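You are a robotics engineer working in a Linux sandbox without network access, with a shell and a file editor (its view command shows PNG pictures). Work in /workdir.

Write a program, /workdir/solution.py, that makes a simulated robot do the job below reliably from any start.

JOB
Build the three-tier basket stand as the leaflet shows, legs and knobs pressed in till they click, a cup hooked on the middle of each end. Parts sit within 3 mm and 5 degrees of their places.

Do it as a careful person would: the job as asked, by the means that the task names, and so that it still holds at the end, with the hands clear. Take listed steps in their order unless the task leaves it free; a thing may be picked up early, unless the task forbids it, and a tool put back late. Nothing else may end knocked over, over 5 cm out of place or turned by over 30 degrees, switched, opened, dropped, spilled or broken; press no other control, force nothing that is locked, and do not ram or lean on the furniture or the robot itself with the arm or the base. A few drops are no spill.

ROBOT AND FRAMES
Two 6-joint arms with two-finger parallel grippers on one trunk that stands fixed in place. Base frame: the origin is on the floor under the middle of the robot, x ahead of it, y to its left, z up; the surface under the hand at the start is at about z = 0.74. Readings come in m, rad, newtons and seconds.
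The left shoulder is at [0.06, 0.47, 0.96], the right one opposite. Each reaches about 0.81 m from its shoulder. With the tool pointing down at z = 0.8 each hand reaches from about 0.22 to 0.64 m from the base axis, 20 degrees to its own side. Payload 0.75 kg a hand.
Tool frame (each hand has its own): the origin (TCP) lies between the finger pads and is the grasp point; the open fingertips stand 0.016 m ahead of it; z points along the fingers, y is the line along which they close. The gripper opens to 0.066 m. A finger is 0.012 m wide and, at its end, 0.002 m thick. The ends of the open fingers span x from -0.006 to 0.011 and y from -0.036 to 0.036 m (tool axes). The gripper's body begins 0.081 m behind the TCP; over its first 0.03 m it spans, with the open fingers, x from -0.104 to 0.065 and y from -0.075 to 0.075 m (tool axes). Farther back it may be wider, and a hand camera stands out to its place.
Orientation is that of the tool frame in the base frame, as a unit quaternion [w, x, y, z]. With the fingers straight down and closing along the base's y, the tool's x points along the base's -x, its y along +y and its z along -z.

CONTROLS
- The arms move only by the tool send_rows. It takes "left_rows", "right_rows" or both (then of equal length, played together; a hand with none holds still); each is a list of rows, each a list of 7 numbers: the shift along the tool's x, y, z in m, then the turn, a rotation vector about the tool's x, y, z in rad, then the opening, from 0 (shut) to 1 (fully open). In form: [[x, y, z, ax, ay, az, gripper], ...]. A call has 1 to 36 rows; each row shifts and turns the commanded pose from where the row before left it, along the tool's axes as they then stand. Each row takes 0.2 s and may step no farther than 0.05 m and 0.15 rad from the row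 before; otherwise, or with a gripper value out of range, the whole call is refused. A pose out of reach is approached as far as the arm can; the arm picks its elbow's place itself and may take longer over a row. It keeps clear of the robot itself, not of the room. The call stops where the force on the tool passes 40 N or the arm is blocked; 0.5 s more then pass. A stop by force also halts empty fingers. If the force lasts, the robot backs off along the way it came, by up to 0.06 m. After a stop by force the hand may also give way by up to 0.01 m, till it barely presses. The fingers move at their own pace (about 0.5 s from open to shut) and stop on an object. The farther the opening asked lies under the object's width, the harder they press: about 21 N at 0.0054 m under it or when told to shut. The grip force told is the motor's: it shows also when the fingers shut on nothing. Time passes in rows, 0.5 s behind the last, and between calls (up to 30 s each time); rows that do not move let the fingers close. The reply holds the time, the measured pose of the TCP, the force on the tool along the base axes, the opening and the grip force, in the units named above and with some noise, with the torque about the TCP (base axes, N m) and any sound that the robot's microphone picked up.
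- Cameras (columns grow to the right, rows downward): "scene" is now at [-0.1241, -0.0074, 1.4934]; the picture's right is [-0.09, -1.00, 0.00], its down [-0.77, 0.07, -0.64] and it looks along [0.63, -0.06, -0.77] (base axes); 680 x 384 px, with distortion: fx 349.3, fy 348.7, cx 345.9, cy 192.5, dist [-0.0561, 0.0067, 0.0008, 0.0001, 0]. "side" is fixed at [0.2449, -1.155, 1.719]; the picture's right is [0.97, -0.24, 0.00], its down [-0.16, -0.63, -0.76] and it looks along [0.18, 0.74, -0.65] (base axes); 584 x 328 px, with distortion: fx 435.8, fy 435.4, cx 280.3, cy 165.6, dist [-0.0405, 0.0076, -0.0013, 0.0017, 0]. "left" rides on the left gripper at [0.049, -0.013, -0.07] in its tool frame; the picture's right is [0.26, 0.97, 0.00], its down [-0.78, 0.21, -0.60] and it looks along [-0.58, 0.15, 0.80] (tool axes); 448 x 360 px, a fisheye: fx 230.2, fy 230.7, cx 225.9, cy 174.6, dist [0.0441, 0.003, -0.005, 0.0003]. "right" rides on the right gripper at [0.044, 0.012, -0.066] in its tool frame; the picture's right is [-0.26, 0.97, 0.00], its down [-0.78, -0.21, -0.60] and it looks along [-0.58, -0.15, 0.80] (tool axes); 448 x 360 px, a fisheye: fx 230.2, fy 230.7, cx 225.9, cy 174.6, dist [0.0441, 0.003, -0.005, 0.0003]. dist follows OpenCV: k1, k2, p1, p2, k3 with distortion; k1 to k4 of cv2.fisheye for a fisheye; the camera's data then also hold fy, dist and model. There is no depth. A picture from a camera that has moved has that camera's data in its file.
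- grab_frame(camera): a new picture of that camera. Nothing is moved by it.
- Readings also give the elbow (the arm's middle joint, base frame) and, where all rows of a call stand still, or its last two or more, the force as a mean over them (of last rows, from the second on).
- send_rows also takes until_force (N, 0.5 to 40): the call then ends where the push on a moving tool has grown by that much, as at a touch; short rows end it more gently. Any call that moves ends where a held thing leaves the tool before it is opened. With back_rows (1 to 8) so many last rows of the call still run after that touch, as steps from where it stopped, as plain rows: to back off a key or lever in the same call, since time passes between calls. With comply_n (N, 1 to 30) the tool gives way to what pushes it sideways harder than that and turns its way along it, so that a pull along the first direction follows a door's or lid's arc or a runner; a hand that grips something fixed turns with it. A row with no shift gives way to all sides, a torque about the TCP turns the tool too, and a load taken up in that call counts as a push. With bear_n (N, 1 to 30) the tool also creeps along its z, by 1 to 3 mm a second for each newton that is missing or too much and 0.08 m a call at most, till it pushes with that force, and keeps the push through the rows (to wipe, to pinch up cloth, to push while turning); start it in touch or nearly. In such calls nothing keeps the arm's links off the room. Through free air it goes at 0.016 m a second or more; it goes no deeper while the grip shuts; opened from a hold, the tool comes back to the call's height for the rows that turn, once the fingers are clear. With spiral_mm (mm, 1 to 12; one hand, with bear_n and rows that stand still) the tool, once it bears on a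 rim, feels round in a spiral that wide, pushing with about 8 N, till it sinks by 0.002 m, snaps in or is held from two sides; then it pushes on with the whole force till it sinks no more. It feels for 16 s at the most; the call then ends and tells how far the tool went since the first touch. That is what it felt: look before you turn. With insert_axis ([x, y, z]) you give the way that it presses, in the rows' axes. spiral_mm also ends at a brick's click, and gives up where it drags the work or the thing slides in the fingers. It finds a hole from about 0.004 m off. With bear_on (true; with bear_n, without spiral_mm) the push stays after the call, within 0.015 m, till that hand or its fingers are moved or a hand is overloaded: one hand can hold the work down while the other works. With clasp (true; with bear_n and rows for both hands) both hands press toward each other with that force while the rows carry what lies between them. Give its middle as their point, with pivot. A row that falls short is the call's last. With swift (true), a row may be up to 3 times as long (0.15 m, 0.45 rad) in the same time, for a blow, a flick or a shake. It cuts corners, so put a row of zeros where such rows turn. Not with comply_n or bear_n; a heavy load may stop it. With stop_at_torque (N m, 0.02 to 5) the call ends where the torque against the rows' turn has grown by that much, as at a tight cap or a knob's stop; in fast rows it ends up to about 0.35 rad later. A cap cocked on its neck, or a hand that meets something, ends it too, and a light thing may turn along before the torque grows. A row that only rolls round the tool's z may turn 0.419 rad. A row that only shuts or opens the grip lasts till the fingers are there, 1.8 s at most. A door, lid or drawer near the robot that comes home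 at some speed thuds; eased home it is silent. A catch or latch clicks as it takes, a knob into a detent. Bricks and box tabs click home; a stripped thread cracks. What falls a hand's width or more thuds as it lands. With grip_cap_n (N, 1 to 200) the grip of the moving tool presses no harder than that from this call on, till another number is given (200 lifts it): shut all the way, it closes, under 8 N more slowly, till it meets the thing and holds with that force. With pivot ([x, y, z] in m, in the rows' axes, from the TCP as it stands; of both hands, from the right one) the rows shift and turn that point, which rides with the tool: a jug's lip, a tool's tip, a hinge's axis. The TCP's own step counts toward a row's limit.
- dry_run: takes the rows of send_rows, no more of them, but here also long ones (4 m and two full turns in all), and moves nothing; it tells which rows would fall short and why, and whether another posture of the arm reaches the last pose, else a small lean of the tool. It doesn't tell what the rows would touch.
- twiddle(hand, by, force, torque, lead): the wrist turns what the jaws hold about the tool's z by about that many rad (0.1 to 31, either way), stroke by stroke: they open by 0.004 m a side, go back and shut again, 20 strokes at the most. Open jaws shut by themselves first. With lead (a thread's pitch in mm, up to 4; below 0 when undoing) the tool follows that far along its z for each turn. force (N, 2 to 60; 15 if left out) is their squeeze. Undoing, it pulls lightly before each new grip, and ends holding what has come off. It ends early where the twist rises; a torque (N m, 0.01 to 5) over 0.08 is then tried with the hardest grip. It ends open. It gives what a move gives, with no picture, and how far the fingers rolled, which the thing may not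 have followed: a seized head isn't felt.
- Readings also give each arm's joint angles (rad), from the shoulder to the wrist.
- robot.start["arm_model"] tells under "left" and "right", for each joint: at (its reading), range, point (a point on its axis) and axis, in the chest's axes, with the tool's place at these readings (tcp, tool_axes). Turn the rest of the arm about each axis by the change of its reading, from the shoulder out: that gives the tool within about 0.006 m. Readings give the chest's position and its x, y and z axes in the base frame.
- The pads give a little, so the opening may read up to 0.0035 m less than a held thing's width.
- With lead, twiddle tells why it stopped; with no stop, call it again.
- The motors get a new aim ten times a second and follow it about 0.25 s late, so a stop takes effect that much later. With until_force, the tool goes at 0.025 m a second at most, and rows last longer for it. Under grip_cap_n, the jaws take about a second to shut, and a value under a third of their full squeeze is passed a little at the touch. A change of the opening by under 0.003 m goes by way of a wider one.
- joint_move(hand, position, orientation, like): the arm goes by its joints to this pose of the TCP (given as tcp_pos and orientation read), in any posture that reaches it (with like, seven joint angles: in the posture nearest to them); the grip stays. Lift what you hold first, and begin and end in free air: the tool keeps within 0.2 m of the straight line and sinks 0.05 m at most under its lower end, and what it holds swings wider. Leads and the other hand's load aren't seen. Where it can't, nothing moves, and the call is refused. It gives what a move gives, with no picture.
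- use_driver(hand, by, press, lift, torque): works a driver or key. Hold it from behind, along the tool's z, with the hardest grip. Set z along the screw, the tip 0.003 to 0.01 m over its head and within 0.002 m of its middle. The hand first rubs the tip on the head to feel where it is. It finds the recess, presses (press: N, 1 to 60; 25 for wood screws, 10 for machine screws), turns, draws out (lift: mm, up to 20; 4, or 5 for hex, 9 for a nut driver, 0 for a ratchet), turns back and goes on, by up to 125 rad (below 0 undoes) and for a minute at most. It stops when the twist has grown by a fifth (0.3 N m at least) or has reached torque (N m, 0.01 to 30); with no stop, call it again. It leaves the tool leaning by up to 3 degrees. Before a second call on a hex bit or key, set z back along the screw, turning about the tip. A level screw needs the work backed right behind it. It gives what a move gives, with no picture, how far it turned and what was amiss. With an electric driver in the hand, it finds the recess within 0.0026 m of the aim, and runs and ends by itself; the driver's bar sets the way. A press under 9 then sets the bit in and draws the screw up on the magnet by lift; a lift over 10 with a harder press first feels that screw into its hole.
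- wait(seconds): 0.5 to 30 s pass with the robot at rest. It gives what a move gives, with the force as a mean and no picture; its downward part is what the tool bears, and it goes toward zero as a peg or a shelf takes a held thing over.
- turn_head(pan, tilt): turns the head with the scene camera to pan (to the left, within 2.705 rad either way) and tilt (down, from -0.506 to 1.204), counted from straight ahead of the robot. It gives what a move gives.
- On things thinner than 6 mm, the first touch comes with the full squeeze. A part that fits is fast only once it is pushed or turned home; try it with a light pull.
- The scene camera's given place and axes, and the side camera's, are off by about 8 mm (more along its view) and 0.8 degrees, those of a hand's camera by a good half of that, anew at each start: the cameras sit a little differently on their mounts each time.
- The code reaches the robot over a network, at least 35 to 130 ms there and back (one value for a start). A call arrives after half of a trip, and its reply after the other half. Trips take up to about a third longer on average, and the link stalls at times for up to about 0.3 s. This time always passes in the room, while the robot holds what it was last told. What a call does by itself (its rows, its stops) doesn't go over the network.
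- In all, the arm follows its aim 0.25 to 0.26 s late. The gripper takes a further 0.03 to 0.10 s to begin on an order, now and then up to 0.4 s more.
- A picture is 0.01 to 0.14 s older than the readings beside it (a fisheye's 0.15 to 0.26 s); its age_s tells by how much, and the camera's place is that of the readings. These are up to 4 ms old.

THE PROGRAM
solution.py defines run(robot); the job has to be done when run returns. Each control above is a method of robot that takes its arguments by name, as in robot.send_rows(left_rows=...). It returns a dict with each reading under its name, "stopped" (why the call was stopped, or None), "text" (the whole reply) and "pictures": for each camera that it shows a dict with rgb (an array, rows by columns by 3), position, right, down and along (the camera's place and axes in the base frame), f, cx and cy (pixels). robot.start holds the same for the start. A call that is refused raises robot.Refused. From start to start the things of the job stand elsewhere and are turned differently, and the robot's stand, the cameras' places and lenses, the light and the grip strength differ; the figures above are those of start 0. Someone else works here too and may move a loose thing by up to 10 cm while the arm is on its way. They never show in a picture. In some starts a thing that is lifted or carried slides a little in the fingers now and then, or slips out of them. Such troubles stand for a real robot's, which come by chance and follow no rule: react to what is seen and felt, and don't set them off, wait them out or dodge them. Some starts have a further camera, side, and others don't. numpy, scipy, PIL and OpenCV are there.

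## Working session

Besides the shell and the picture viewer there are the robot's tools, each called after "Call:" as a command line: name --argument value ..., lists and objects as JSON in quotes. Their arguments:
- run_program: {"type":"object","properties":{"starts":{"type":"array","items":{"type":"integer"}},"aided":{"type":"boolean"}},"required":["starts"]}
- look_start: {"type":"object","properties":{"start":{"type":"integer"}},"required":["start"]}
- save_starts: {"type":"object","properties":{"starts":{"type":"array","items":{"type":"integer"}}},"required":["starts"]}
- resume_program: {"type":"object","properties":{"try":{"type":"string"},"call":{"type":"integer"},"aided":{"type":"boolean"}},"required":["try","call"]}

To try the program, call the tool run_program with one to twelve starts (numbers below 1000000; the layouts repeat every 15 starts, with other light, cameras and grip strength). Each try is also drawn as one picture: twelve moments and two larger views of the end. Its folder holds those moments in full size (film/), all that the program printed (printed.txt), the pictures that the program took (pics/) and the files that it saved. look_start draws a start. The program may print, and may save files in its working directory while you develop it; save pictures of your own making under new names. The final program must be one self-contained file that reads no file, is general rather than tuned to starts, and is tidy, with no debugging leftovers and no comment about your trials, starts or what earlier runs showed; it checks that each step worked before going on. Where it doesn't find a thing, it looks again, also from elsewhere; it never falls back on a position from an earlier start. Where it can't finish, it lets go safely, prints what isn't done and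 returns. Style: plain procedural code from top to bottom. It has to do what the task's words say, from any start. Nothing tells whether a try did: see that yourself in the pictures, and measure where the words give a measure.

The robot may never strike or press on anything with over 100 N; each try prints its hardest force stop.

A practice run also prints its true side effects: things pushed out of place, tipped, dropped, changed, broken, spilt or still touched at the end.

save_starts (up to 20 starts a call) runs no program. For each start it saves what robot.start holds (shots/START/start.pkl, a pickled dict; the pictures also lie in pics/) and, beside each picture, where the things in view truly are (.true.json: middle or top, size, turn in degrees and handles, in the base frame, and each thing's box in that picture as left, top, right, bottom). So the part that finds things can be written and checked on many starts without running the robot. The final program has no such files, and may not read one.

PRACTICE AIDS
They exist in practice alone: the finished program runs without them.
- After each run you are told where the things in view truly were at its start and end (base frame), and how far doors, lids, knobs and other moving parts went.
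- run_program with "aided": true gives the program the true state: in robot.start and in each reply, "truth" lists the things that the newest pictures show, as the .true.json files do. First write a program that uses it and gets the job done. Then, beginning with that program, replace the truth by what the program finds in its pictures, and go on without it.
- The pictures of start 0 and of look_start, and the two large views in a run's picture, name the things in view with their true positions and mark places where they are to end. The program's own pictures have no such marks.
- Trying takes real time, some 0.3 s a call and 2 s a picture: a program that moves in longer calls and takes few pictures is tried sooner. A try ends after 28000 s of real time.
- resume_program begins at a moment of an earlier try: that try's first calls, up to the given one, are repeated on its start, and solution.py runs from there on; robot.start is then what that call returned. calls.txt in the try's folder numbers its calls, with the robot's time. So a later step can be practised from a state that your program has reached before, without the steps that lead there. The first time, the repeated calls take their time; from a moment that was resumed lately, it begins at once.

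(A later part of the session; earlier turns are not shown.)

Call:
run_program --starts '[75,76,77,78,79,80,81,82,83,84,85,86]' --aided false

```text
start 75: the program ran to its end; ended at 1010 s after 605 calls; force stops 0; side effects: none; picture: runs/053_start75/film.png
truly, at the start (base frame, m): yellow tier basket middle [0.403, 0.241, 0.766], turned -47.0 degrees; green tier basket middle [0.41, -0.365, 0.766], turned -90.0 degrees; hook-on cup middle [0.509, -0.568, 0.762], turned -168.0 degrees; hook-on cup middle [0.662, 0.276, 0.762], turned -15.0 degrees; push-in leg middle [0.565, 0.035, 0.793], turned -90.0 degrees; push-in leg middle [0.565, 0.082, 0.793], turned -90.0 degrees; push-in leg middle [0.565, 0.129, 0.793], turned -90.0 degrees; push-in leg middle [0.565, 0.176, 0.793], turned -90.0 degrees; push-in leg middle [0.565, -0.255, 0.793], turned -90.0 degrees; push-in leg middle [0.565, -0.302, 0.793], turned -90.0 degrees; push-in leg middle [0.565, -0.349, 0.793], turned -90.0 degrees; push-in leg middle [0.565, -0.396, 0.793], turned -90.0 degrees; corner knob middle [0.597, -0.101, 0.764], turned -158.0 degrees; corner knob middle [0.311, -0.243, 0.764], turned -24.0 degrees; corner knob middle [0.448, 0.022, 0.764], turned -152.0 degrees; corner knob middle [0.401, -0.062, 0.764], turned 9.0 degrees
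truly, at the end (base frame, m): yellow tier basket middle [0.502, -0.109, 0.862], turned -90.0 degrees; green tier basket middle [0.502, -0.109, 0.957], turned 90.0 degrees; hook-on cup middle [0.501, -0.224, 0.955], turned -90.0 degrees; hook-on cup middle [0.502, 0.006, 0.955], turned 90.0 degrees; push-in leg middle [0.562, -0.019, 0.815], turned -120.0 degrees; push-in leg middle [0.441, -0.019, 0.815], turned -131.0 degrees; push-in leg middle [0.562, -0.019, 0.91], turned -151.0 degrees; push-in leg middle [0.441, -0.019, 0.91], turned -89.0 degrees; push-in leg middle [0.441, -0.2, 0.815], turned -112.0 degrees; push-in leg middle [0.562, -0.2, 0.815], turned -110.0 degrees; push-in leg middle [0.562, -0.2, 0.91], turned 20.0 degrees; push-in leg middle [0.441, -0.2, 0.91], turned -41.0 degrees; corner knob middle [0.562, -0.2, 0.978], turned -127.0 degrees; corner knob middle [0.441, -0.199, 0.978], turned 167.0 degrees; corner knob middle [0.563, -0.019, 0.978], turned -113.0 degrees; corner knob middle [0.442, -0.018, 0.978], turned 28.0 degrees
end call 605 t 1009.5 cpu 83 MB 300

start 76: the program ran to its end; ended at 1214 s after 730 calls; force stops 0; side effects: none; picture: runs/053_start76/film.png
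truly, at the start (base frame, m): yellow tier basket middle [0.41, 0.145, 0.766], turned -90.0 degrees; green tier basket middle [0.392, -0.332, 0.766], turned 12.0 degrees; hook-on cup middle [0.557, -0.58, 0.762], turned -173.0 degrees; hook-on cup middle [0.548, 0.298, 0.767], turned -43.0 degrees; push-in leg middle [0.565, 0.035, 0.793], turned -90.0 degrees; push-in leg middle [0.565, 0.082, 0.793], turned -90.0 degrees; push-in leg middle [0.565, 0.129, 0.793], turned -90.0 degrees; push-in leg middle [0.565, 0.176, 0.793], turned -90.0 degrees; push-in leg middle [0.565, -0.255, 0.793], turned -90.0 degrees; push-in leg middle [0.565, -0.302, 0.793], turned -90.0 degrees; push-in leg middle [0.565, -0.349, 0.793], turned -90.0 degrees; push-in leg middle [0.565, -0.396, 0.793], turned -90.0 degrees; corner knob middle [0.35, -0.105, 0.764], turned 98.0 degrees; corner knob middle [0.303, 0.129, 0.755], turned 156.0 degrees; corner knob middle [0.294, -0.065, 0.755], turned 50.0 degrees; corner knob middle [0.378, -0.142, 0.764], turned 16.0 degrees
truly, at the end (base frame, m): yellow tier basket middle [0.495, -0.099, 0.862], turned -90.0 degrees; green tier basket middle [0.495, -0.098, 0.957], turned -90.0 degrees; hook-on cup middle [0.495, -0.213, 0.955], turned -90.0 degrees; hook-on cup middle [0.494, 0.016, 0.955], turned 90.0 degrees; push-in leg middle [0.556, -0.009, 0.815], turned -120.0 degrees; push-in leg middle [0.435, -0.008, 0.815], turned -80.0 degrees; push-in leg middle [0.556, -0.009, 0.91], turned -145.0 degrees; push-in leg middle [0.435, -0.008, 0.91], turned -90.0 degrees; push-in leg middle [0.434, -0.189, 0.815], turned -100.0 degrees; push-in leg middle [0.555, -0.19, 0.815], turned -119.0 degrees; push-in leg middle [0.434, -0.189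, 0.91], turned -39.0 degrees; push-in leg middle [0.555, -0.19, 0.91], turned -120.0 degrees; corner knob middle [0.434, -0.189, 0.978], turned 28.0 degrees; corner knob middle [0.556, -0.008, 0.978], turned -95.0 degrees; corner knob middle [0.435, -0.008, 0.978], turned 10.0 degrees; corner knob middle [0.555, -0.189, 0.978], turned 57.0 degrees
387 Again, since the green basket missed a leg.
407 Again, since the right arm was stopped: stopped in row 13 (right hand): the held thing left the tool; the commanded pose is now the measured one.
458 Again, since the green basket missed a leg.
501 Again, since the green basket missed a leg.
end call 730 t 1213.9 cpu 97 MB 302

start 77: the program ran to its end; ended at 1042 s after 644 calls; force stops 0; side effects: none; picture: runs/053_start77/film.png
truly, at the start (base frame, m): yellow tier basket middle [0.373, 0.116, 0.766], turned 88.0 degrees; green tier basket middle [0.391, -0.454, 0.766], turned -175.0 degrees; hook-on cup middle [0.366, -0.257, 0.771], turned -36.0 degrees; hook-on cup middle [0.522, 0.359, 0.762], turned 54.0 degrees; push-in leg middle [0.565, 0.035, 0.793], turned -90.0 degrees; push-in leg middle [0.565, 0.082, 0.793], turned -90.0 degrees; push-in leg middle [0.565, 0.129, 0.793], turned -90.0 degrees; push-in leg middle [0.565, 0.176, 0.793], turned -90.0 degrees; push-in leg middle [0.565, -0.255, 0.793], turned -90.0 degrees; push-in leg middle [0.565, -0.302, 0.793], turned -90.0 degrees; push-in leg middle [0.565, -0.349, 0.793], turned -90.0 degrees; push-in leg middle [0.565, -0.396, 0.793], turned -90.0 degrees; corner knob middle [0.304, -0.229, 0.755], turned 17.0 degrees; corner knob middle [0.604, -0.243, 0.764], turned 10.0 degrees; corner knob middle [0.389,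 -0.163, 0.764], turned -36.0 degrees; corner knob middle [0.481, 0.044, 0.764], turned -155.0 degrees
truly, at the end (base frame, m): yellow tier basket middle [0.499, -0.109, 0.862], turned 90.0 degrees; green tier basket middle [0.499, -0.109, 0.957], turned -90.0 degrees; hook-on cup middle [0.498, -0.224, 0.955], turned -90.0 degrees; hook-on cup middle [0.501, 0.006, 0.955], turned 90.0 degrees; push-in leg middle [0.561, -0.02, 0.815], turned -121.0 degrees; push-in leg middle [0.44, -0.019, 0.815], turned -62.0 degrees; push-in leg middle [0.561, -0.019, 0.91], turned -149.0 degrees; push-in leg middle [0.44, -0.018, 0.91], turned -104.0 degrees; push-in leg middle [0.559, -0.201, 0.815], turned -9.0 degrees; push-in leg middle [0.438, -0.2, 0.815], turned -130.0 degrees; push-in leg middle [0.438, -0.199, 0.91], turned -40.0 degrees; push-in leg middle [0.559, -0.2, 0.91], turned -120.0 degrees; corner knob middle [0.438, -0.199, 0.978], turned -3.0 degrees; corner knob middle [0.559, -0.2, 0.978], turned -49.0 degrees; corner knob middle [0.439, -0.018, 0.978], turned 43.0 degrees; corner knob middle [0.56, -0.019, 0.978], turned -106.0 degrees
204 Again, since the right arm was stopped: stopped in row 10 (right hand): the held thing left the tool; the commanded pose is now the measured one.
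384 Again, since the right arm was stopped: stopped in row 10 (right hand): the held thing left the tool; the commanded pose is now the measured one.
end call 644 t 1041.6 cpu 87 MB 302

start 78: the program ran to its end; ended at 1070 s after 657 calls; force stops 0; side effects: none; picture: runs/053_start78/film.png
truly, at the start (base frame, m): yellow tier basket middle [0.418, 0.218, 0.766], turned 81.0 degrees; green tier basket middle [0.41, -0.353, 0.766], turned 139.0 degrees; hook-on cup middle [0.615, -0.459, 0.762], turned -48.0 degrees; hook-on cup middle [0.675, 0.354, 0.762], turned -82.0 degrees; push-in leg middle [0.565, 0.085, 0.793], turned -90.0 degrees; push-in leg middle [0.565, 0.132, 0.793], turned -90.0 degrees; push-in leg middle [0.565, 0.179, 0.793], turned -90.0 degrees; push-in leg middle [0.565, 0.226, 0.793], turned -90.0 degrees; push-in leg middle [0.565, -0.205, 0.793], turned -90.0 degrees; push-in leg middle [0.565, -0.252, 0.793], turned -90.0 degrees; push-in leg middle [0.565, -0.299, 0.793], turned -90.0 degrees; push-in leg middle [0.565, -0.346, 0.793], turned -90.0 degrees; corner knob middle [0.299, 0.166, 0.755], turned 67.0 degrees; corner knob middle [0.331, 0.066, 0.764], turned -176.0 degrees; corner knob middle [0.3, 0.117, 0.755], turned -5.0 degrees; corner knob middle [0.608, -0.057, 0.764], turned -64.0 degrees
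truly, at the end (base frame, m): yellow tier basket middle [0.512, -0.064, 0.862], turned 89.0 degrees; green tier basket middle [0.512, -0.063, 0.957], turned -91.0 degrees; hook-on cup middle [0.51, -0.178, 0.955], turned -91.0 degrees; hook-on cup middle [0.513, 0.051, 0.955], turned 89.0 degrees; push-in leg middle [0.573, 0.026, 0.815], turned -130.0 degrees; push-in leg middle [0.452, 0.027, 0.815], turned -60.0 degrees; push-in leg middle [0.573, 0.026, 0.91], turned -161.0 degrees; push-in leg middle [0.452, 0.027, 0.91], turned -92.0 degrees; push-in leg middle [0.571, -0.155, 0.815], turned -21.0 degrees; push-in leg middle [0.45, -0.154, 0.815], turned -131.0 degrees; push-in leg middle [0.45, -0.154, 0.91], turned -50.0 degrees; push-in leg middle [0.571, -0.155, 0.91], turned -121.0 degrees; corner knob middle [0.453, 0.028, 0.978], turned 179.0 degrees; corner knob middle [0.45, -0.153, 0.978], turned 102.0 degrees; corner knob middle [0.574, 0.026, 0.978], turned 146.0 degrees; corner knob middle [0.571, -0.155, 0.978], turned 117.0 degrees
216 Again, since the leg missed its hole.
end call 657 t 1070.3 cpu 86 MB 301

start 79: the program ran to its end; ended at 883 s after 567 calls; force stops 0; side effects: none; picture: runs/053_start79/film.png
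truly, at the start (base frame, m): yellow tier basket middle [0.36, 0.095, 0.766], turned -90.0 degrees; green tier basket middle [0.308, -0.488, 0.766], turned -90.0 degrees; hook-on cup middle [0.542, -0.592, 0.762], turned 23.0 degrees; hook-on cup middle [0.517, 0.209, 0.771], turned -67.0 degrees; push-in leg middle [0.515, -0.015, 0.793], turned -90.0 degrees; push-in leg middle [0.515, 0.032, 0.793], turned -90.0 degrees; push-in leg middle [0.515, 0.079, 0.793], turned -90.0 degrees; push-in leg middle [0.515, 0.126, 0.793], turned -90.0 degrees; push-in leg middle [0.515, -0.305, 0.793], turned -90.0 degrees; push-in leg middle [0.515, -0.352, 0.793], turned -90.0 degrees; push-in leg middle [0.515, -0.399, 0.793], turned -90.0 degrees; push-in leg middle [0.515, -0.446, 0.793], turned -90.0 degrees; corner knob middle [0.46, 0.067, 0.764], turned -117.0 degrees; corner knob middle [0.263, -0.114, 0.764], turned 16.0 degrees; corner knob middle [0.467, -0.384, 0.764], turned 4.0 degrees; corner knob middle [0.336, -0.125, 0.764], turned -16.0 degrees
truly, at the end (base frame, m): yellow tier basket middle [0.452, -0.159, 0.862], turned -90.0 degrees; green tier basket middle [0.452, -0.159, 0.957], turned 90.0 degrees; hook-on cup middle [0.452, -0.274, 0.955], turned -90.0 degrees; hook-on cup middle [0.451, -0.044, 0.955], turned 90.0 degrees; push-in leg middle [0.513, -0.069, 0.815], turned -110.0 degrees; push-in leg middle [0.392, -0.068, 0.815], turned -70.0 degrees; push-in leg middle [0.392, -0.068, 0.91], turned -110.0 degrees; push-in leg middle [0.513, -0.069, 0.91], turned -70.0 degrees; push-in leg middle [0.391, -0.249, 0.815], turned -71.0 degrees; push-in leg middle [0.512, -0.25, 0.815], turned -101.0 degrees; push-in leg middle [0.512,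 -0.25, 0.91], turned 9.0 degrees; push-in leg middle [0.391, -0.249, 0.91], turned -41.0 degrees; corner knob middle [0.513, -0.068, 0.978], turned 164.0 degrees; corner knob middle [0.392, -0.068, 0.978], turned -14.0 degrees; corner knob middle [0.512, -0.249, 0.978], turned 44.0 degrees; corner knob middle [0.391, -0.249, 0.978], turned 104.0 degrees
end call 567 t 882.8 cpu 82 MB 296

start 80: the program ran to its end; ended at 1088 s after 680 calls; force stops 0; side effects: none; picture: runs/053_start80/film.png
truly, at the start (base frame, m): yellow tier basket middle [0.396, 0.298, 0.766], turned 118.0 degrees; green tier basket middle [0.41, -0.265, 0.766], turned -90.0 degrees; hook-on cup middle [0.52, -0.4, 0.77], turned -167.0 degrees; hook-on cup middle [0.638, 0.363, 0.767], turned -77.0 degrees; push-in leg middle [0.565, 0.135, 0.793], turned -90.0 degrees; push-in leg middle [0.565, 0.182, 0.793], turned -90.0 degrees; push-in leg middle [0.565, 0.229, 0.793], turned -90.0 degrees; push-in leg middle [0.565, 0.276, 0.793], turned -90.0 degrees; push-in leg middle [0.565, -0.155, 0.793], turned -90.0 degrees; push-in leg middle [0.565, -0.202, 0.793], turned -90.0 degrees; push-in leg middle [0.565, -0.249, 0.793], turned -90.0 degrees; push-in leg middle [0.565, -0.296, 0.793], turned -90.0 degrees; corner knob middle [0.298, -0.229, 0.755], turned 8.0 degrees; corner knob middle [0.29, 0.13, 0.755], turned 24.0 degrees; corner knob middle [0.522, 0.131, 0.764], turned -115.0 degrees; corner knob middle [0.51, -0.142, 0.764], turned 161.0 degrees
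truly, at the end (base frame, m): yellow tier basket middle [0.5, -0.011, 0.862], turned -88.0 degrees; green tier basket middle [0.501, -0.011, 0.957], turned 92.0 degrees; hook-on cup middle [0.506, -0.126, 0.955], turned -88.0 degrees; hook-on cup middle [0.496, 0.104, 0.955], turned 92.0 degrees; push-in leg middle [0.557, 0.081, 0.815], turned -157.0 degrees; push-in leg middle [0.436, 0.076, 0.815], turned -58.0 degrees; push-in leg middle [0.436, 0.077, 0.91], turned -118.0 degrees; push-in leg middle [0.557, 0.082, 0.91], turned -68.0 degrees; push-in leg middle [0.444, -0.104, 0.815], turned -87.0 degrees; push-in leg middle [0.564, -0.099, 0.815], turned -118.0 degrees; push-in leg middle [0.565, -0.099, 0.91], turned -3.0 degrees; push-in leg middle [0.444, -0.104, 0.91], turned -56.0 degrees; corner knob middle [0.444, -0.104, 0.978], turned -160.0 degrees; corner knob middle [0.436, 0.077, 0.978], turned 66.0 degrees; corner knob middle [0.557, 0.082, 0.978], turned -43.0 degrees; corner knob middle [0.565, -0.099, 0.978], turned 101.0 degrees
496 Again, since the knob missed its hole.
end call 680 t 1088.0 cpu 89 MB 302

start 81: the program ran to its end; ended at 936 s after 565 calls; force stops 0; side effects: none; picture: runs/053_start81/film.png
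truly, at the start (base frame, m): yellow tier basket middle [0.346, 0.241, 0.766], turned -168.0 degrees; green tier basket middle [0.297, -0.367, 0.766], turned 90.0 degrees; hook-on cup middle [0.5, -0.429, 0.771], turned -22.0 degrees; hook-on cup middle [0.643, 0.283, 0.762], turned 125.0 degrees; push-in leg middle [0.515, 0.085, 0.793], turned -90.0 degrees; push-in leg middle [0.515, 0.132, 0.793], turned -90.0 degrees; push-in leg middle [0.515, 0.179, 0.793], turned -90.0 degrees; push-in leg middle [0.515, 0.226, 0.793], turned -90.0 degrees; push-in leg middle [0.515, -0.205, 0.793], turned -90.0 degrees; push-in leg middle [0.515, -0.252, 0.793], turned -90.0 degrees; push-in leg middle [0.515, -0.299, 0.793], turned -90.0 degrees; push-in leg middle [0.515, -0.346, 0.793], turned -90.0 degrees; corner knob middle [0.399, 0.068, 0.764], turned 28.0 degrees; corner knob middle [0.467, -0.276, 0.764], turned -53.0 degrees; corner knob middle [0.559, 0.119, 0.764], turned -99.0 degrees; corner knob middle [0.401, -0.375, 0.764], turned 115.0 degrees
truly, at the end (base frame, m): yellow tier basket middle [0.45, -0.063, 0.862], turned 89.0 degrees; green tier basket middle [0.45, -0.063, 0.957], turned -91.0 degrees; hook-on cup middle [0.448, -0.178, 0.955], turned -91.0 degrees; hook-on cup middle [0.452, 0.052, 0.955], turned 89.0 degrees; push-in leg middle [0.512, 0.027, 0.815], turned -51.0 degrees; push-in leg middle [0.391, 0.029, 0.815], turned -62.0 degrees; push-in leg middle [0.391, 0.029, 0.91], turned -112.0 degrees; push-in leg middle [0.512, 0.027, 0.91], turned -62.0 degrees; push-in leg middle [0.388, -0.152, 0.815], turned -122.0 degrees; push-in leg middle [0.509, -0.154, 0.91], turned 29.0 degrees; push-in leg middle [0.388, -0.152, 0.91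], turned -111.0 degrees; corner knob middle [0.391, 0.028, 0.978], turned -4.0 degrees; corner knob middle [0.509, -0.155, 0.978], turned -134.0 degrees; corner knob middle [0.512, 0.026, 0.978], turned -110.0 degrees; corner knob middle [0.388, -0.153, 0.978], turned -137.0 degrees
end call 565 t 935.5 cpu 74 MB 299

start 82: the program ran to its end; ended at 1229 s after 710 calls; force stops 0; side effects: none; picture: runs/053_start82/film.png
truly, at the start (base frame, m): yellow tier basket middle [0.403, 0.351, 0.766], turned -103.0 degrees; green tier basket middle [0.41, -0.265, 0.766], turned -90.0 degrees; hook-on cup middle [0.476, -0.464, 0.762], turned -29.0 degrees; hook-on cup middle [0.545, 0.353, 0.771], turned -71.0 degrees; push-in leg middle [0.565, 0.135, 0.793], turned -90.0 degrees; push-in leg middle [0.565, 0.182, 0.793], turned -90.0 degrees; push-in leg middle [0.565, 0.229, 0.793], turned -90.0 degrees; push-in leg middle [0.565, 0.276, 0.793], turned -90.0 degrees; push-in leg middle [0.565, -0.155, 0.793], turned -90.0 degrees; push-in leg middle [0.565, -0.202, 0.793], turned -90.0 degrees; push-in leg middle [0.565, -0.249, 0.793], turned -90.0 degrees; push-in leg middle [0.565, -0.296, 0.793], turned -90.0 degrees; corner knob middle [0.365, 0.194, 0.764], turned 115.0 degrees; corner knob middle [0.315, 0.072, 0.764], turned -18.0 degrees; corner knob middle [0.399, 0.063, 0.764], turned -30.0 degrees; corner knob middle [0.397, 0.105, 0.764], turned -169.0 degrees
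truly, at the end (base frame, m): yellow tier basket middle [0.501, -0.006, 0.862], turned 91.0 degrees; green tier basket middle [0.501, -0.006, 0.957], turned 91.0 degrees; hook-on cup middle [0.504, -0.121, 0.955], turned -89.0 degrees; hook-on cup middle [0.5, 0.109, 0.955], turned 91.0 degrees; push-in leg middle [0.56, 0.085, 0.815], turned -159.0 degrees; push-in leg middle [0.439, 0.083, 0.815], turned -69.0 degrees; push-in leg middle [0.44, 0.084, 0.91], turned -111.0 degrees; push-in leg middle [0.561, 0.085, 0.91], turned -69.0 degrees; push-in leg middle [0.442, -0.098, 0.815], turned -88.0 degrees; push-in leg middle [0.563, -0.096, 0.815], turned -120.0 degrees; push-in leg middle [0.563, -0.096, 0.91], turned -11.0 degrees; push-in leg middle [0.442, -0.097, 0.91], turned -48.0 degrees; corner knob middle [0.44, 0.084, 0.978], turned 135.0 degrees; corner knob middle [0.442, -0.097, 0.978], turned -107.0 degrees; corner knob middle [0.563, -0.095, 0.978], turned 42.0 degrees; corner knob middle [0.561, 0.086, 0.978], turned 175.0 degrees
132 Again, since a cup isn't to be found.
end call 710 t 1228.9 cpu 177 MB 349

start 83: the program ran to its end; ended at 876 s after 545 calls; force stops 0; side effects: none; picture: runs/053_start83/film.png
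truly, at the start (base frame, m): yellow tier basket middle [0.366, 0.145, 0.766], turned -172.0 degrees; green tier basket middle [0.332, -0.436, 0.766], turned 95.0 degrees; hook-on cup middle [0.543, -0.534, 0.771], turned -113.0 degrees; hook-on cup middle [0.376, 0.295, 0.762], turned 26.0 degrees; push-in leg middle [0.515, -0.015, 0.793], turned -90.0 degrees; push-in leg middle [0.515, 0.032, 0.793], turned -90.0 degrees; push-in leg middle [0.515, 0.079, 0.793], turned -90.0 degrees; push-in leg middle [0.515, 0.126, 0.793], turned -90.0 degrees; push-in leg middle [0.515, -0.305, 0.793], turned -90.0 degrees; push-in leg middle [0.515, -0.352, 0.793], turned -90.0 degrees; push-in leg middle [0.515, -0.399, 0.793], turned -90.0 degrees; push-in leg middle [0.515, -0.446, 0.793], turned -90.0 degrees; corner knob middle [0.472, 0.005, 0.764], turned -109.0 degrees; corner knob middle [0.33, -0.254, 0.764], turned 85.0 degrees; corner knob middle [0.278, -0.162, 0.764], turned 61.0 degrees; corner knob middle [0.353, -0.11, 0.764], turned 56.0 degrees
truly, at the end (base frame, m): yellow tier basket middle [0.456, -0.157, 0.862], turned 90.0 degrees; green tier basket middle [0.456, -0.157, 0.957], turned -90.0 degrees; hook-on cup middle [0.457, -0.272, 0.955], turned -90.0 degrees; hook-on cup middle [0.456, -0.042, 0.955], turned 90.0 degrees; push-in leg middle [0.517, -0.067, 0.815], turned -99.0 degrees; push-in leg middle [0.396, -0.067, 0.815], turned -70.0 degrees; push-in leg middle [0.396, -0.066, 0.91], turned -110.0 degrees; push-in leg middle [0.517, -0.066, 0.91], turned -39.0 degrees; push-in leg middle [0.517, -0.248, 0.815], turned -19.0 degrees; push-in leg middle [0.396, -0.248, 0.815], turned -140.0 degrees; push-in leg middle [0.396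, -0.247, 0.91], turned -60.0 degrees; push-in leg middle [0.517, -0.247, 0.91], turned -148.0 degrees; corner knob middle [0.517, -0.066, 0.978], turned -69.0 degrees; corner knob middle [0.517, -0.247, 0.978], turned 117.0 degrees; corner knob middle [0.396, -0.247, 0.978], turned -49.0 degrees; corner knob middle [0.396, -0.066, 0.978], turned 136.0 degrees
end call 545 t 875.5 cpu 76 MB 300

start 84: the program ran to its end; ended at 963 s after 541 calls; force stops 0; side effects: none; picture: runs/053_start84/film.png
truly, at the start (base frame, m): yellow tier basket middle [0.469, 0.213, 0.766], turned 104.0 degrees; green tier basket middle [0.449, -0.404, 0.766], turned -124.0 degrees; hook-on cup middle [0.639, -0.572, 0.765], turned 105.0 degrees; hook-on cup middle [0.483, 0.038, 0.771], turned 110.0 degrees; push-in leg middle [0.615, -0.015, 0.793], turned -90.0 degrees; push-in leg middle [0.615, 0.032, 0.793], turned -90.0 degrees; push-in leg middle [0.615, 0.079, 0.793], turned -90.0 degrees; push-in leg middle [0.615, 0.126, 0.793], turned -90.0 degrees; push-in leg middle [0.615, -0.305, 0.793], turned -90.0 degrees; push-in leg middle [0.615, -0.352, 0.793], turned -90.0 degrees; push-in leg middle [0.615, -0.399, 0.793], turned -90.0 degrees; push-in leg middle [0.615, -0.446, 0.793], turned -90.0 degrees; corner knob middle [0.448, -0.156, 0.764], turned 0.0 degrees; corner knob middle [0.369, -0.01, 0.764], turned 167.0 degrees; corner knob middle [0.35, 0.056, 0.755], turned 147.0 degrees; corner knob middle [0.454, -0.064, 0.764], turned -144.0 degrees
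truly, at the end (base frame, m): yellow tier basket middle [0.546, -0.16, 0.862], turned 90.0 degrees; green tier basket middle [0.545, -0.159, 0.957], turned -90.0 degrees; hook-on cup middle [0.638, -0.567, 0.762], turned 103.0 degrees; hook-on cup middle [0.483, 0.038, 0.771], turned 110.0 degrees; push-in leg middle [0.607, -0.069, 0.815], turned -119.0 degrees; push-in leg middle [0.486, -0.068, 0.815], turned -111.0 degrees; push-in leg middle [0.607, -0.069, 0.91], turned -50.0 degrees; push-in leg middle [0.486, -0.069, 0.91], turned -90.0 degrees; push-in leg middle [0.606, -0.25, 0.815], turned -20.0 degrees; push-in leg middle [0.485, -0.249, 0.815], turned -131.0 degrees; push-in leg middle [0.484, -0.25, 0.91], turned -70.0 degrees; push-in leg middle [0.605, -0.25, 0.91], turned -131.0 degrees; corner knob middle [0.453, -0.207, 0.763], turned 11.0 degrees; corner knob middle [0.369, -0.01, 0.764], turned 167.0 degrees; corner knob middle [0.35, 0.056, 0.755], turned 147.0 degrees; corner knob middle [0.607, -0.069, 0.978], turned -95.0 degrees
471 Again, since the knob isn't where it was.
540 Stopped, since a knob isn't to be found. Not done: the knobs, the first cup, the second cup.
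end call 541 t 962.9 cpu 149 MB 304

start 85: the program ran to its end; ended at 1151 s after 706 calls; force stops 0; side effects: none; picture: runs/053_start85/film.png
truly, at the start (base frame, m): yellow tier basket middle [0.356, 0.213, 0.766], turned -97.0 degrees; green tier basket middle [0.401, -0.415, 0.766], turned 7.0 degrees; hook-on cup middle [0.709, -0.418, 0.762], turned 124.0 degrees; hook-on cup middle [0.524, 0.237, 0.771], turned -65.0 degrees; push-in leg middle [0.565, 0.035, 0.793], turned -90.0 degrees; push-in leg middle [0.565, 0.082, 0.793], turned -90.0 degrees; push-in leg middle [0.565, 0.129, 0.793], turned -90.0 degrees; push-in leg middle [0.565, 0.176, 0.793], turned -90.0 degrees; push-in leg middle [0.565, -0.255, 0.793], turned -90.0 degrees; push-in leg middle [0.565, -0.302, 0.793], turned -90.0 degrees; push-in leg middle [0.565, -0.349, 0.793], turned -90.0 degrees; push-in leg middle [0.565, -0.396, 0.793], turned -90.0 degrees; corner knob middle [0.464, -0.25, 0.764], turned 123.0 degrees; corner knob middle [0.375, 0.068, 0.764], turned -136.0 degrees; corner knob middle [0.304, -0.036, 0.755], turned -62.0 degrees; corner knob middle [0.443, 0.081, 0.764], turned -171.0 degrees
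truly, at the end (base frame, m): yellow tier basket middle [0.5, -0.112, 0.862], turned 91.0 degrees; green tier basket middle [0.501, -0.112, 0.957], turned 91.0 degrees; hook-on cup middle [0.503, -0.227, 0.955], turned -89.0 degrees; hook-on cup middle [0.499, 0.003, 0.955], turned 91.0 degrees; push-in leg middle [0.56, -0.021, 0.815], turned -119.0 degrees; push-in leg middle [0.439, -0.023, 0.815], turned -79.0 degrees; push-in leg middle [0.439, -0.023, 0.91], turned -108.0 degrees; push-in leg middle [0.559, -0.021, 0.91], turned -38.0 degrees; push-in leg middle [0.441, -0.204, 0.815], turned -100.0 degrees; push-in leg middle [0.562, -0.202, 0.815], turned -109.0 degrees; push-in leg middle [0.562, -0.202, 0.91], turned 22.0 degrees; push-in leg middle [0.441, -0.204, 0.91], turned -88.0 degrees; corner knob middle [0.563, -0.202, 0.978], turned 38.0 degrees; corner knob middle [0.439, -0.023, 0.978], turned -116.0 degrees; corner knob middle [0.442, -0.204, 0.978], turned -90.0 degrees; corner knob middle [0.56, -0.021, 0.978], turned -111.0 degrees
242 Again, since the yellow basket missed a leg.
end call 706 t 1150.5 cpu 88 MB 301

start 86: the program ran to its end; ended at 998 s after 632 calls; force stops 0; side effects: none; picture: runs/053_start86/film.png
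truly, at the start (base frame, m): yellow tier basket middle [0.41, 0.145, 0.766], turned -90.0 degrees; green tier basket middle [0.403, -0.34, 0.766], turned 97.0 degrees; hook-on cup middle [0.542, -0.474, 0.771], turned 38.0 degrees; hook-on cup middle [0.524, 0.29, 0.768], turned -17.0 degrees; push-in leg middle [0.565, 0.035, 0.793], turned -90.0 degrees; push-in leg middle [0.565, 0.082, 0.793], turned -90.0 degrees; push-in leg middle [0.565, 0.129, 0.793], turned -90.0 degrees; push-in leg middle [0.565, 0.176, 0.793], turned -90.0 degrees; push-in leg middle [0.565, -0.255, 0.793], turned -90.0 degrees; push-in leg middle [0.565, -0.302, 0.793], turned -90.0 degrees; push-in leg middle [0.565, -0.349, 0.793], turned -90.0 degrees; push-in leg middle [0.565, -0.396, 0.793], turned -90.0 degrees; corner knob middle [0.287, 0.069, 0.755], turned 91.0 degrees; corner knob middle [0.526, -0.326, 0.764], turned -80.0 degrees; corner knob middle [0.301, 0.102, 0.755], turned 169.0 degrees; corner knob middle [0.317, -0.156, 0.764], turned -178.0 degrees
truly, at the end (base frame, m): yellow tier basket middle [0.509, -0.113, 0.862], turned -94.0 degrees; green tier basket middle [0.509, -0.113, 0.957], turned -94.0 degrees; hook-on cup middle [0.502, -0.228, 0.955], turned -94.0 degrees; hook-on cup middle [0.514, 0.002, 0.955], turned 86.0 degrees; push-in leg middle [0.575, -0.027, 0.815], turned -125.0 degrees; push-in leg middle [0.454, -0.019, 0.815], turned -84.0 degrees; push-in leg middle [0.454, -0.019, 0.91], turned -113.0 degrees; push-in leg middle [0.575, -0.027, 0.91], turned -34.0 degrees; push-in leg middle [0.563, -0.208, 0.815], turned -19.0 degrees; push-in leg middle [0.442, -0.2, 0.815], turned -144.0 degrees; push-in leg middle [0.563, -0.207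, 0.91], turned 16.0 degrees; push-in leg middle [0.442, -0.2, 0.91], turned -34.0 degrees; corner knob middle [0.454, -0.019, 0.978], turned 57.0 degrees; corner knob middle [0.563, -0.207, 0.978], turned -54.0 degrees; corner knob middle [0.575, -0.027, 0.978], turned -95.0 degrees; corner knob middle [0.442, -0.199, 0.978], turned 167.0 degrees
341 Again, since the green basket isn't where it was.
349 Again, since the green basket isn't where it was.
413 Again, since the knob missed its hole.
end call 632 t 998.5 cpu 89 MB 300
```

```bash
cd /workdir; ls; ls -d 05*; wc -l src/*
```

```text
__pycache__
an1.py
build.py
dev.py
devhooks.py
drop.py
dry.sh
edit.py
exp1.py
exp10.py
exp11.py
exp12.py
exp13.py
exp14.py
exp15.py
exp16.py
exp17.py
exp18.py
exp2.py
exp3.py
exp4.py
exp5.py
exp6.py
exp7.py
exp8.py
exp9.py
full.py
kin.py
lib.py
mont.py
off.py
old
pics
runs
shots
solution.py
src
start0
t1.py
t2.py
t3.py
t4.py
t5.py
t6.py
t7.py
t8.py
t9.py
t_bad.py
t_cup.py
t_dry.py
t_fall.py
t_mc.py
t_survey.py
t_top.py
tmp
unused.py
vis.py
   101 src/a_geometry.py
   294 src/b_arm.py
   202 src/c_vision.py
    69 src/d_calib.py
   311 src/e_plan.py
   141 src/f_small.py
   503 src/g_look.py
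   625 src/h_job.py
  2246 total
```

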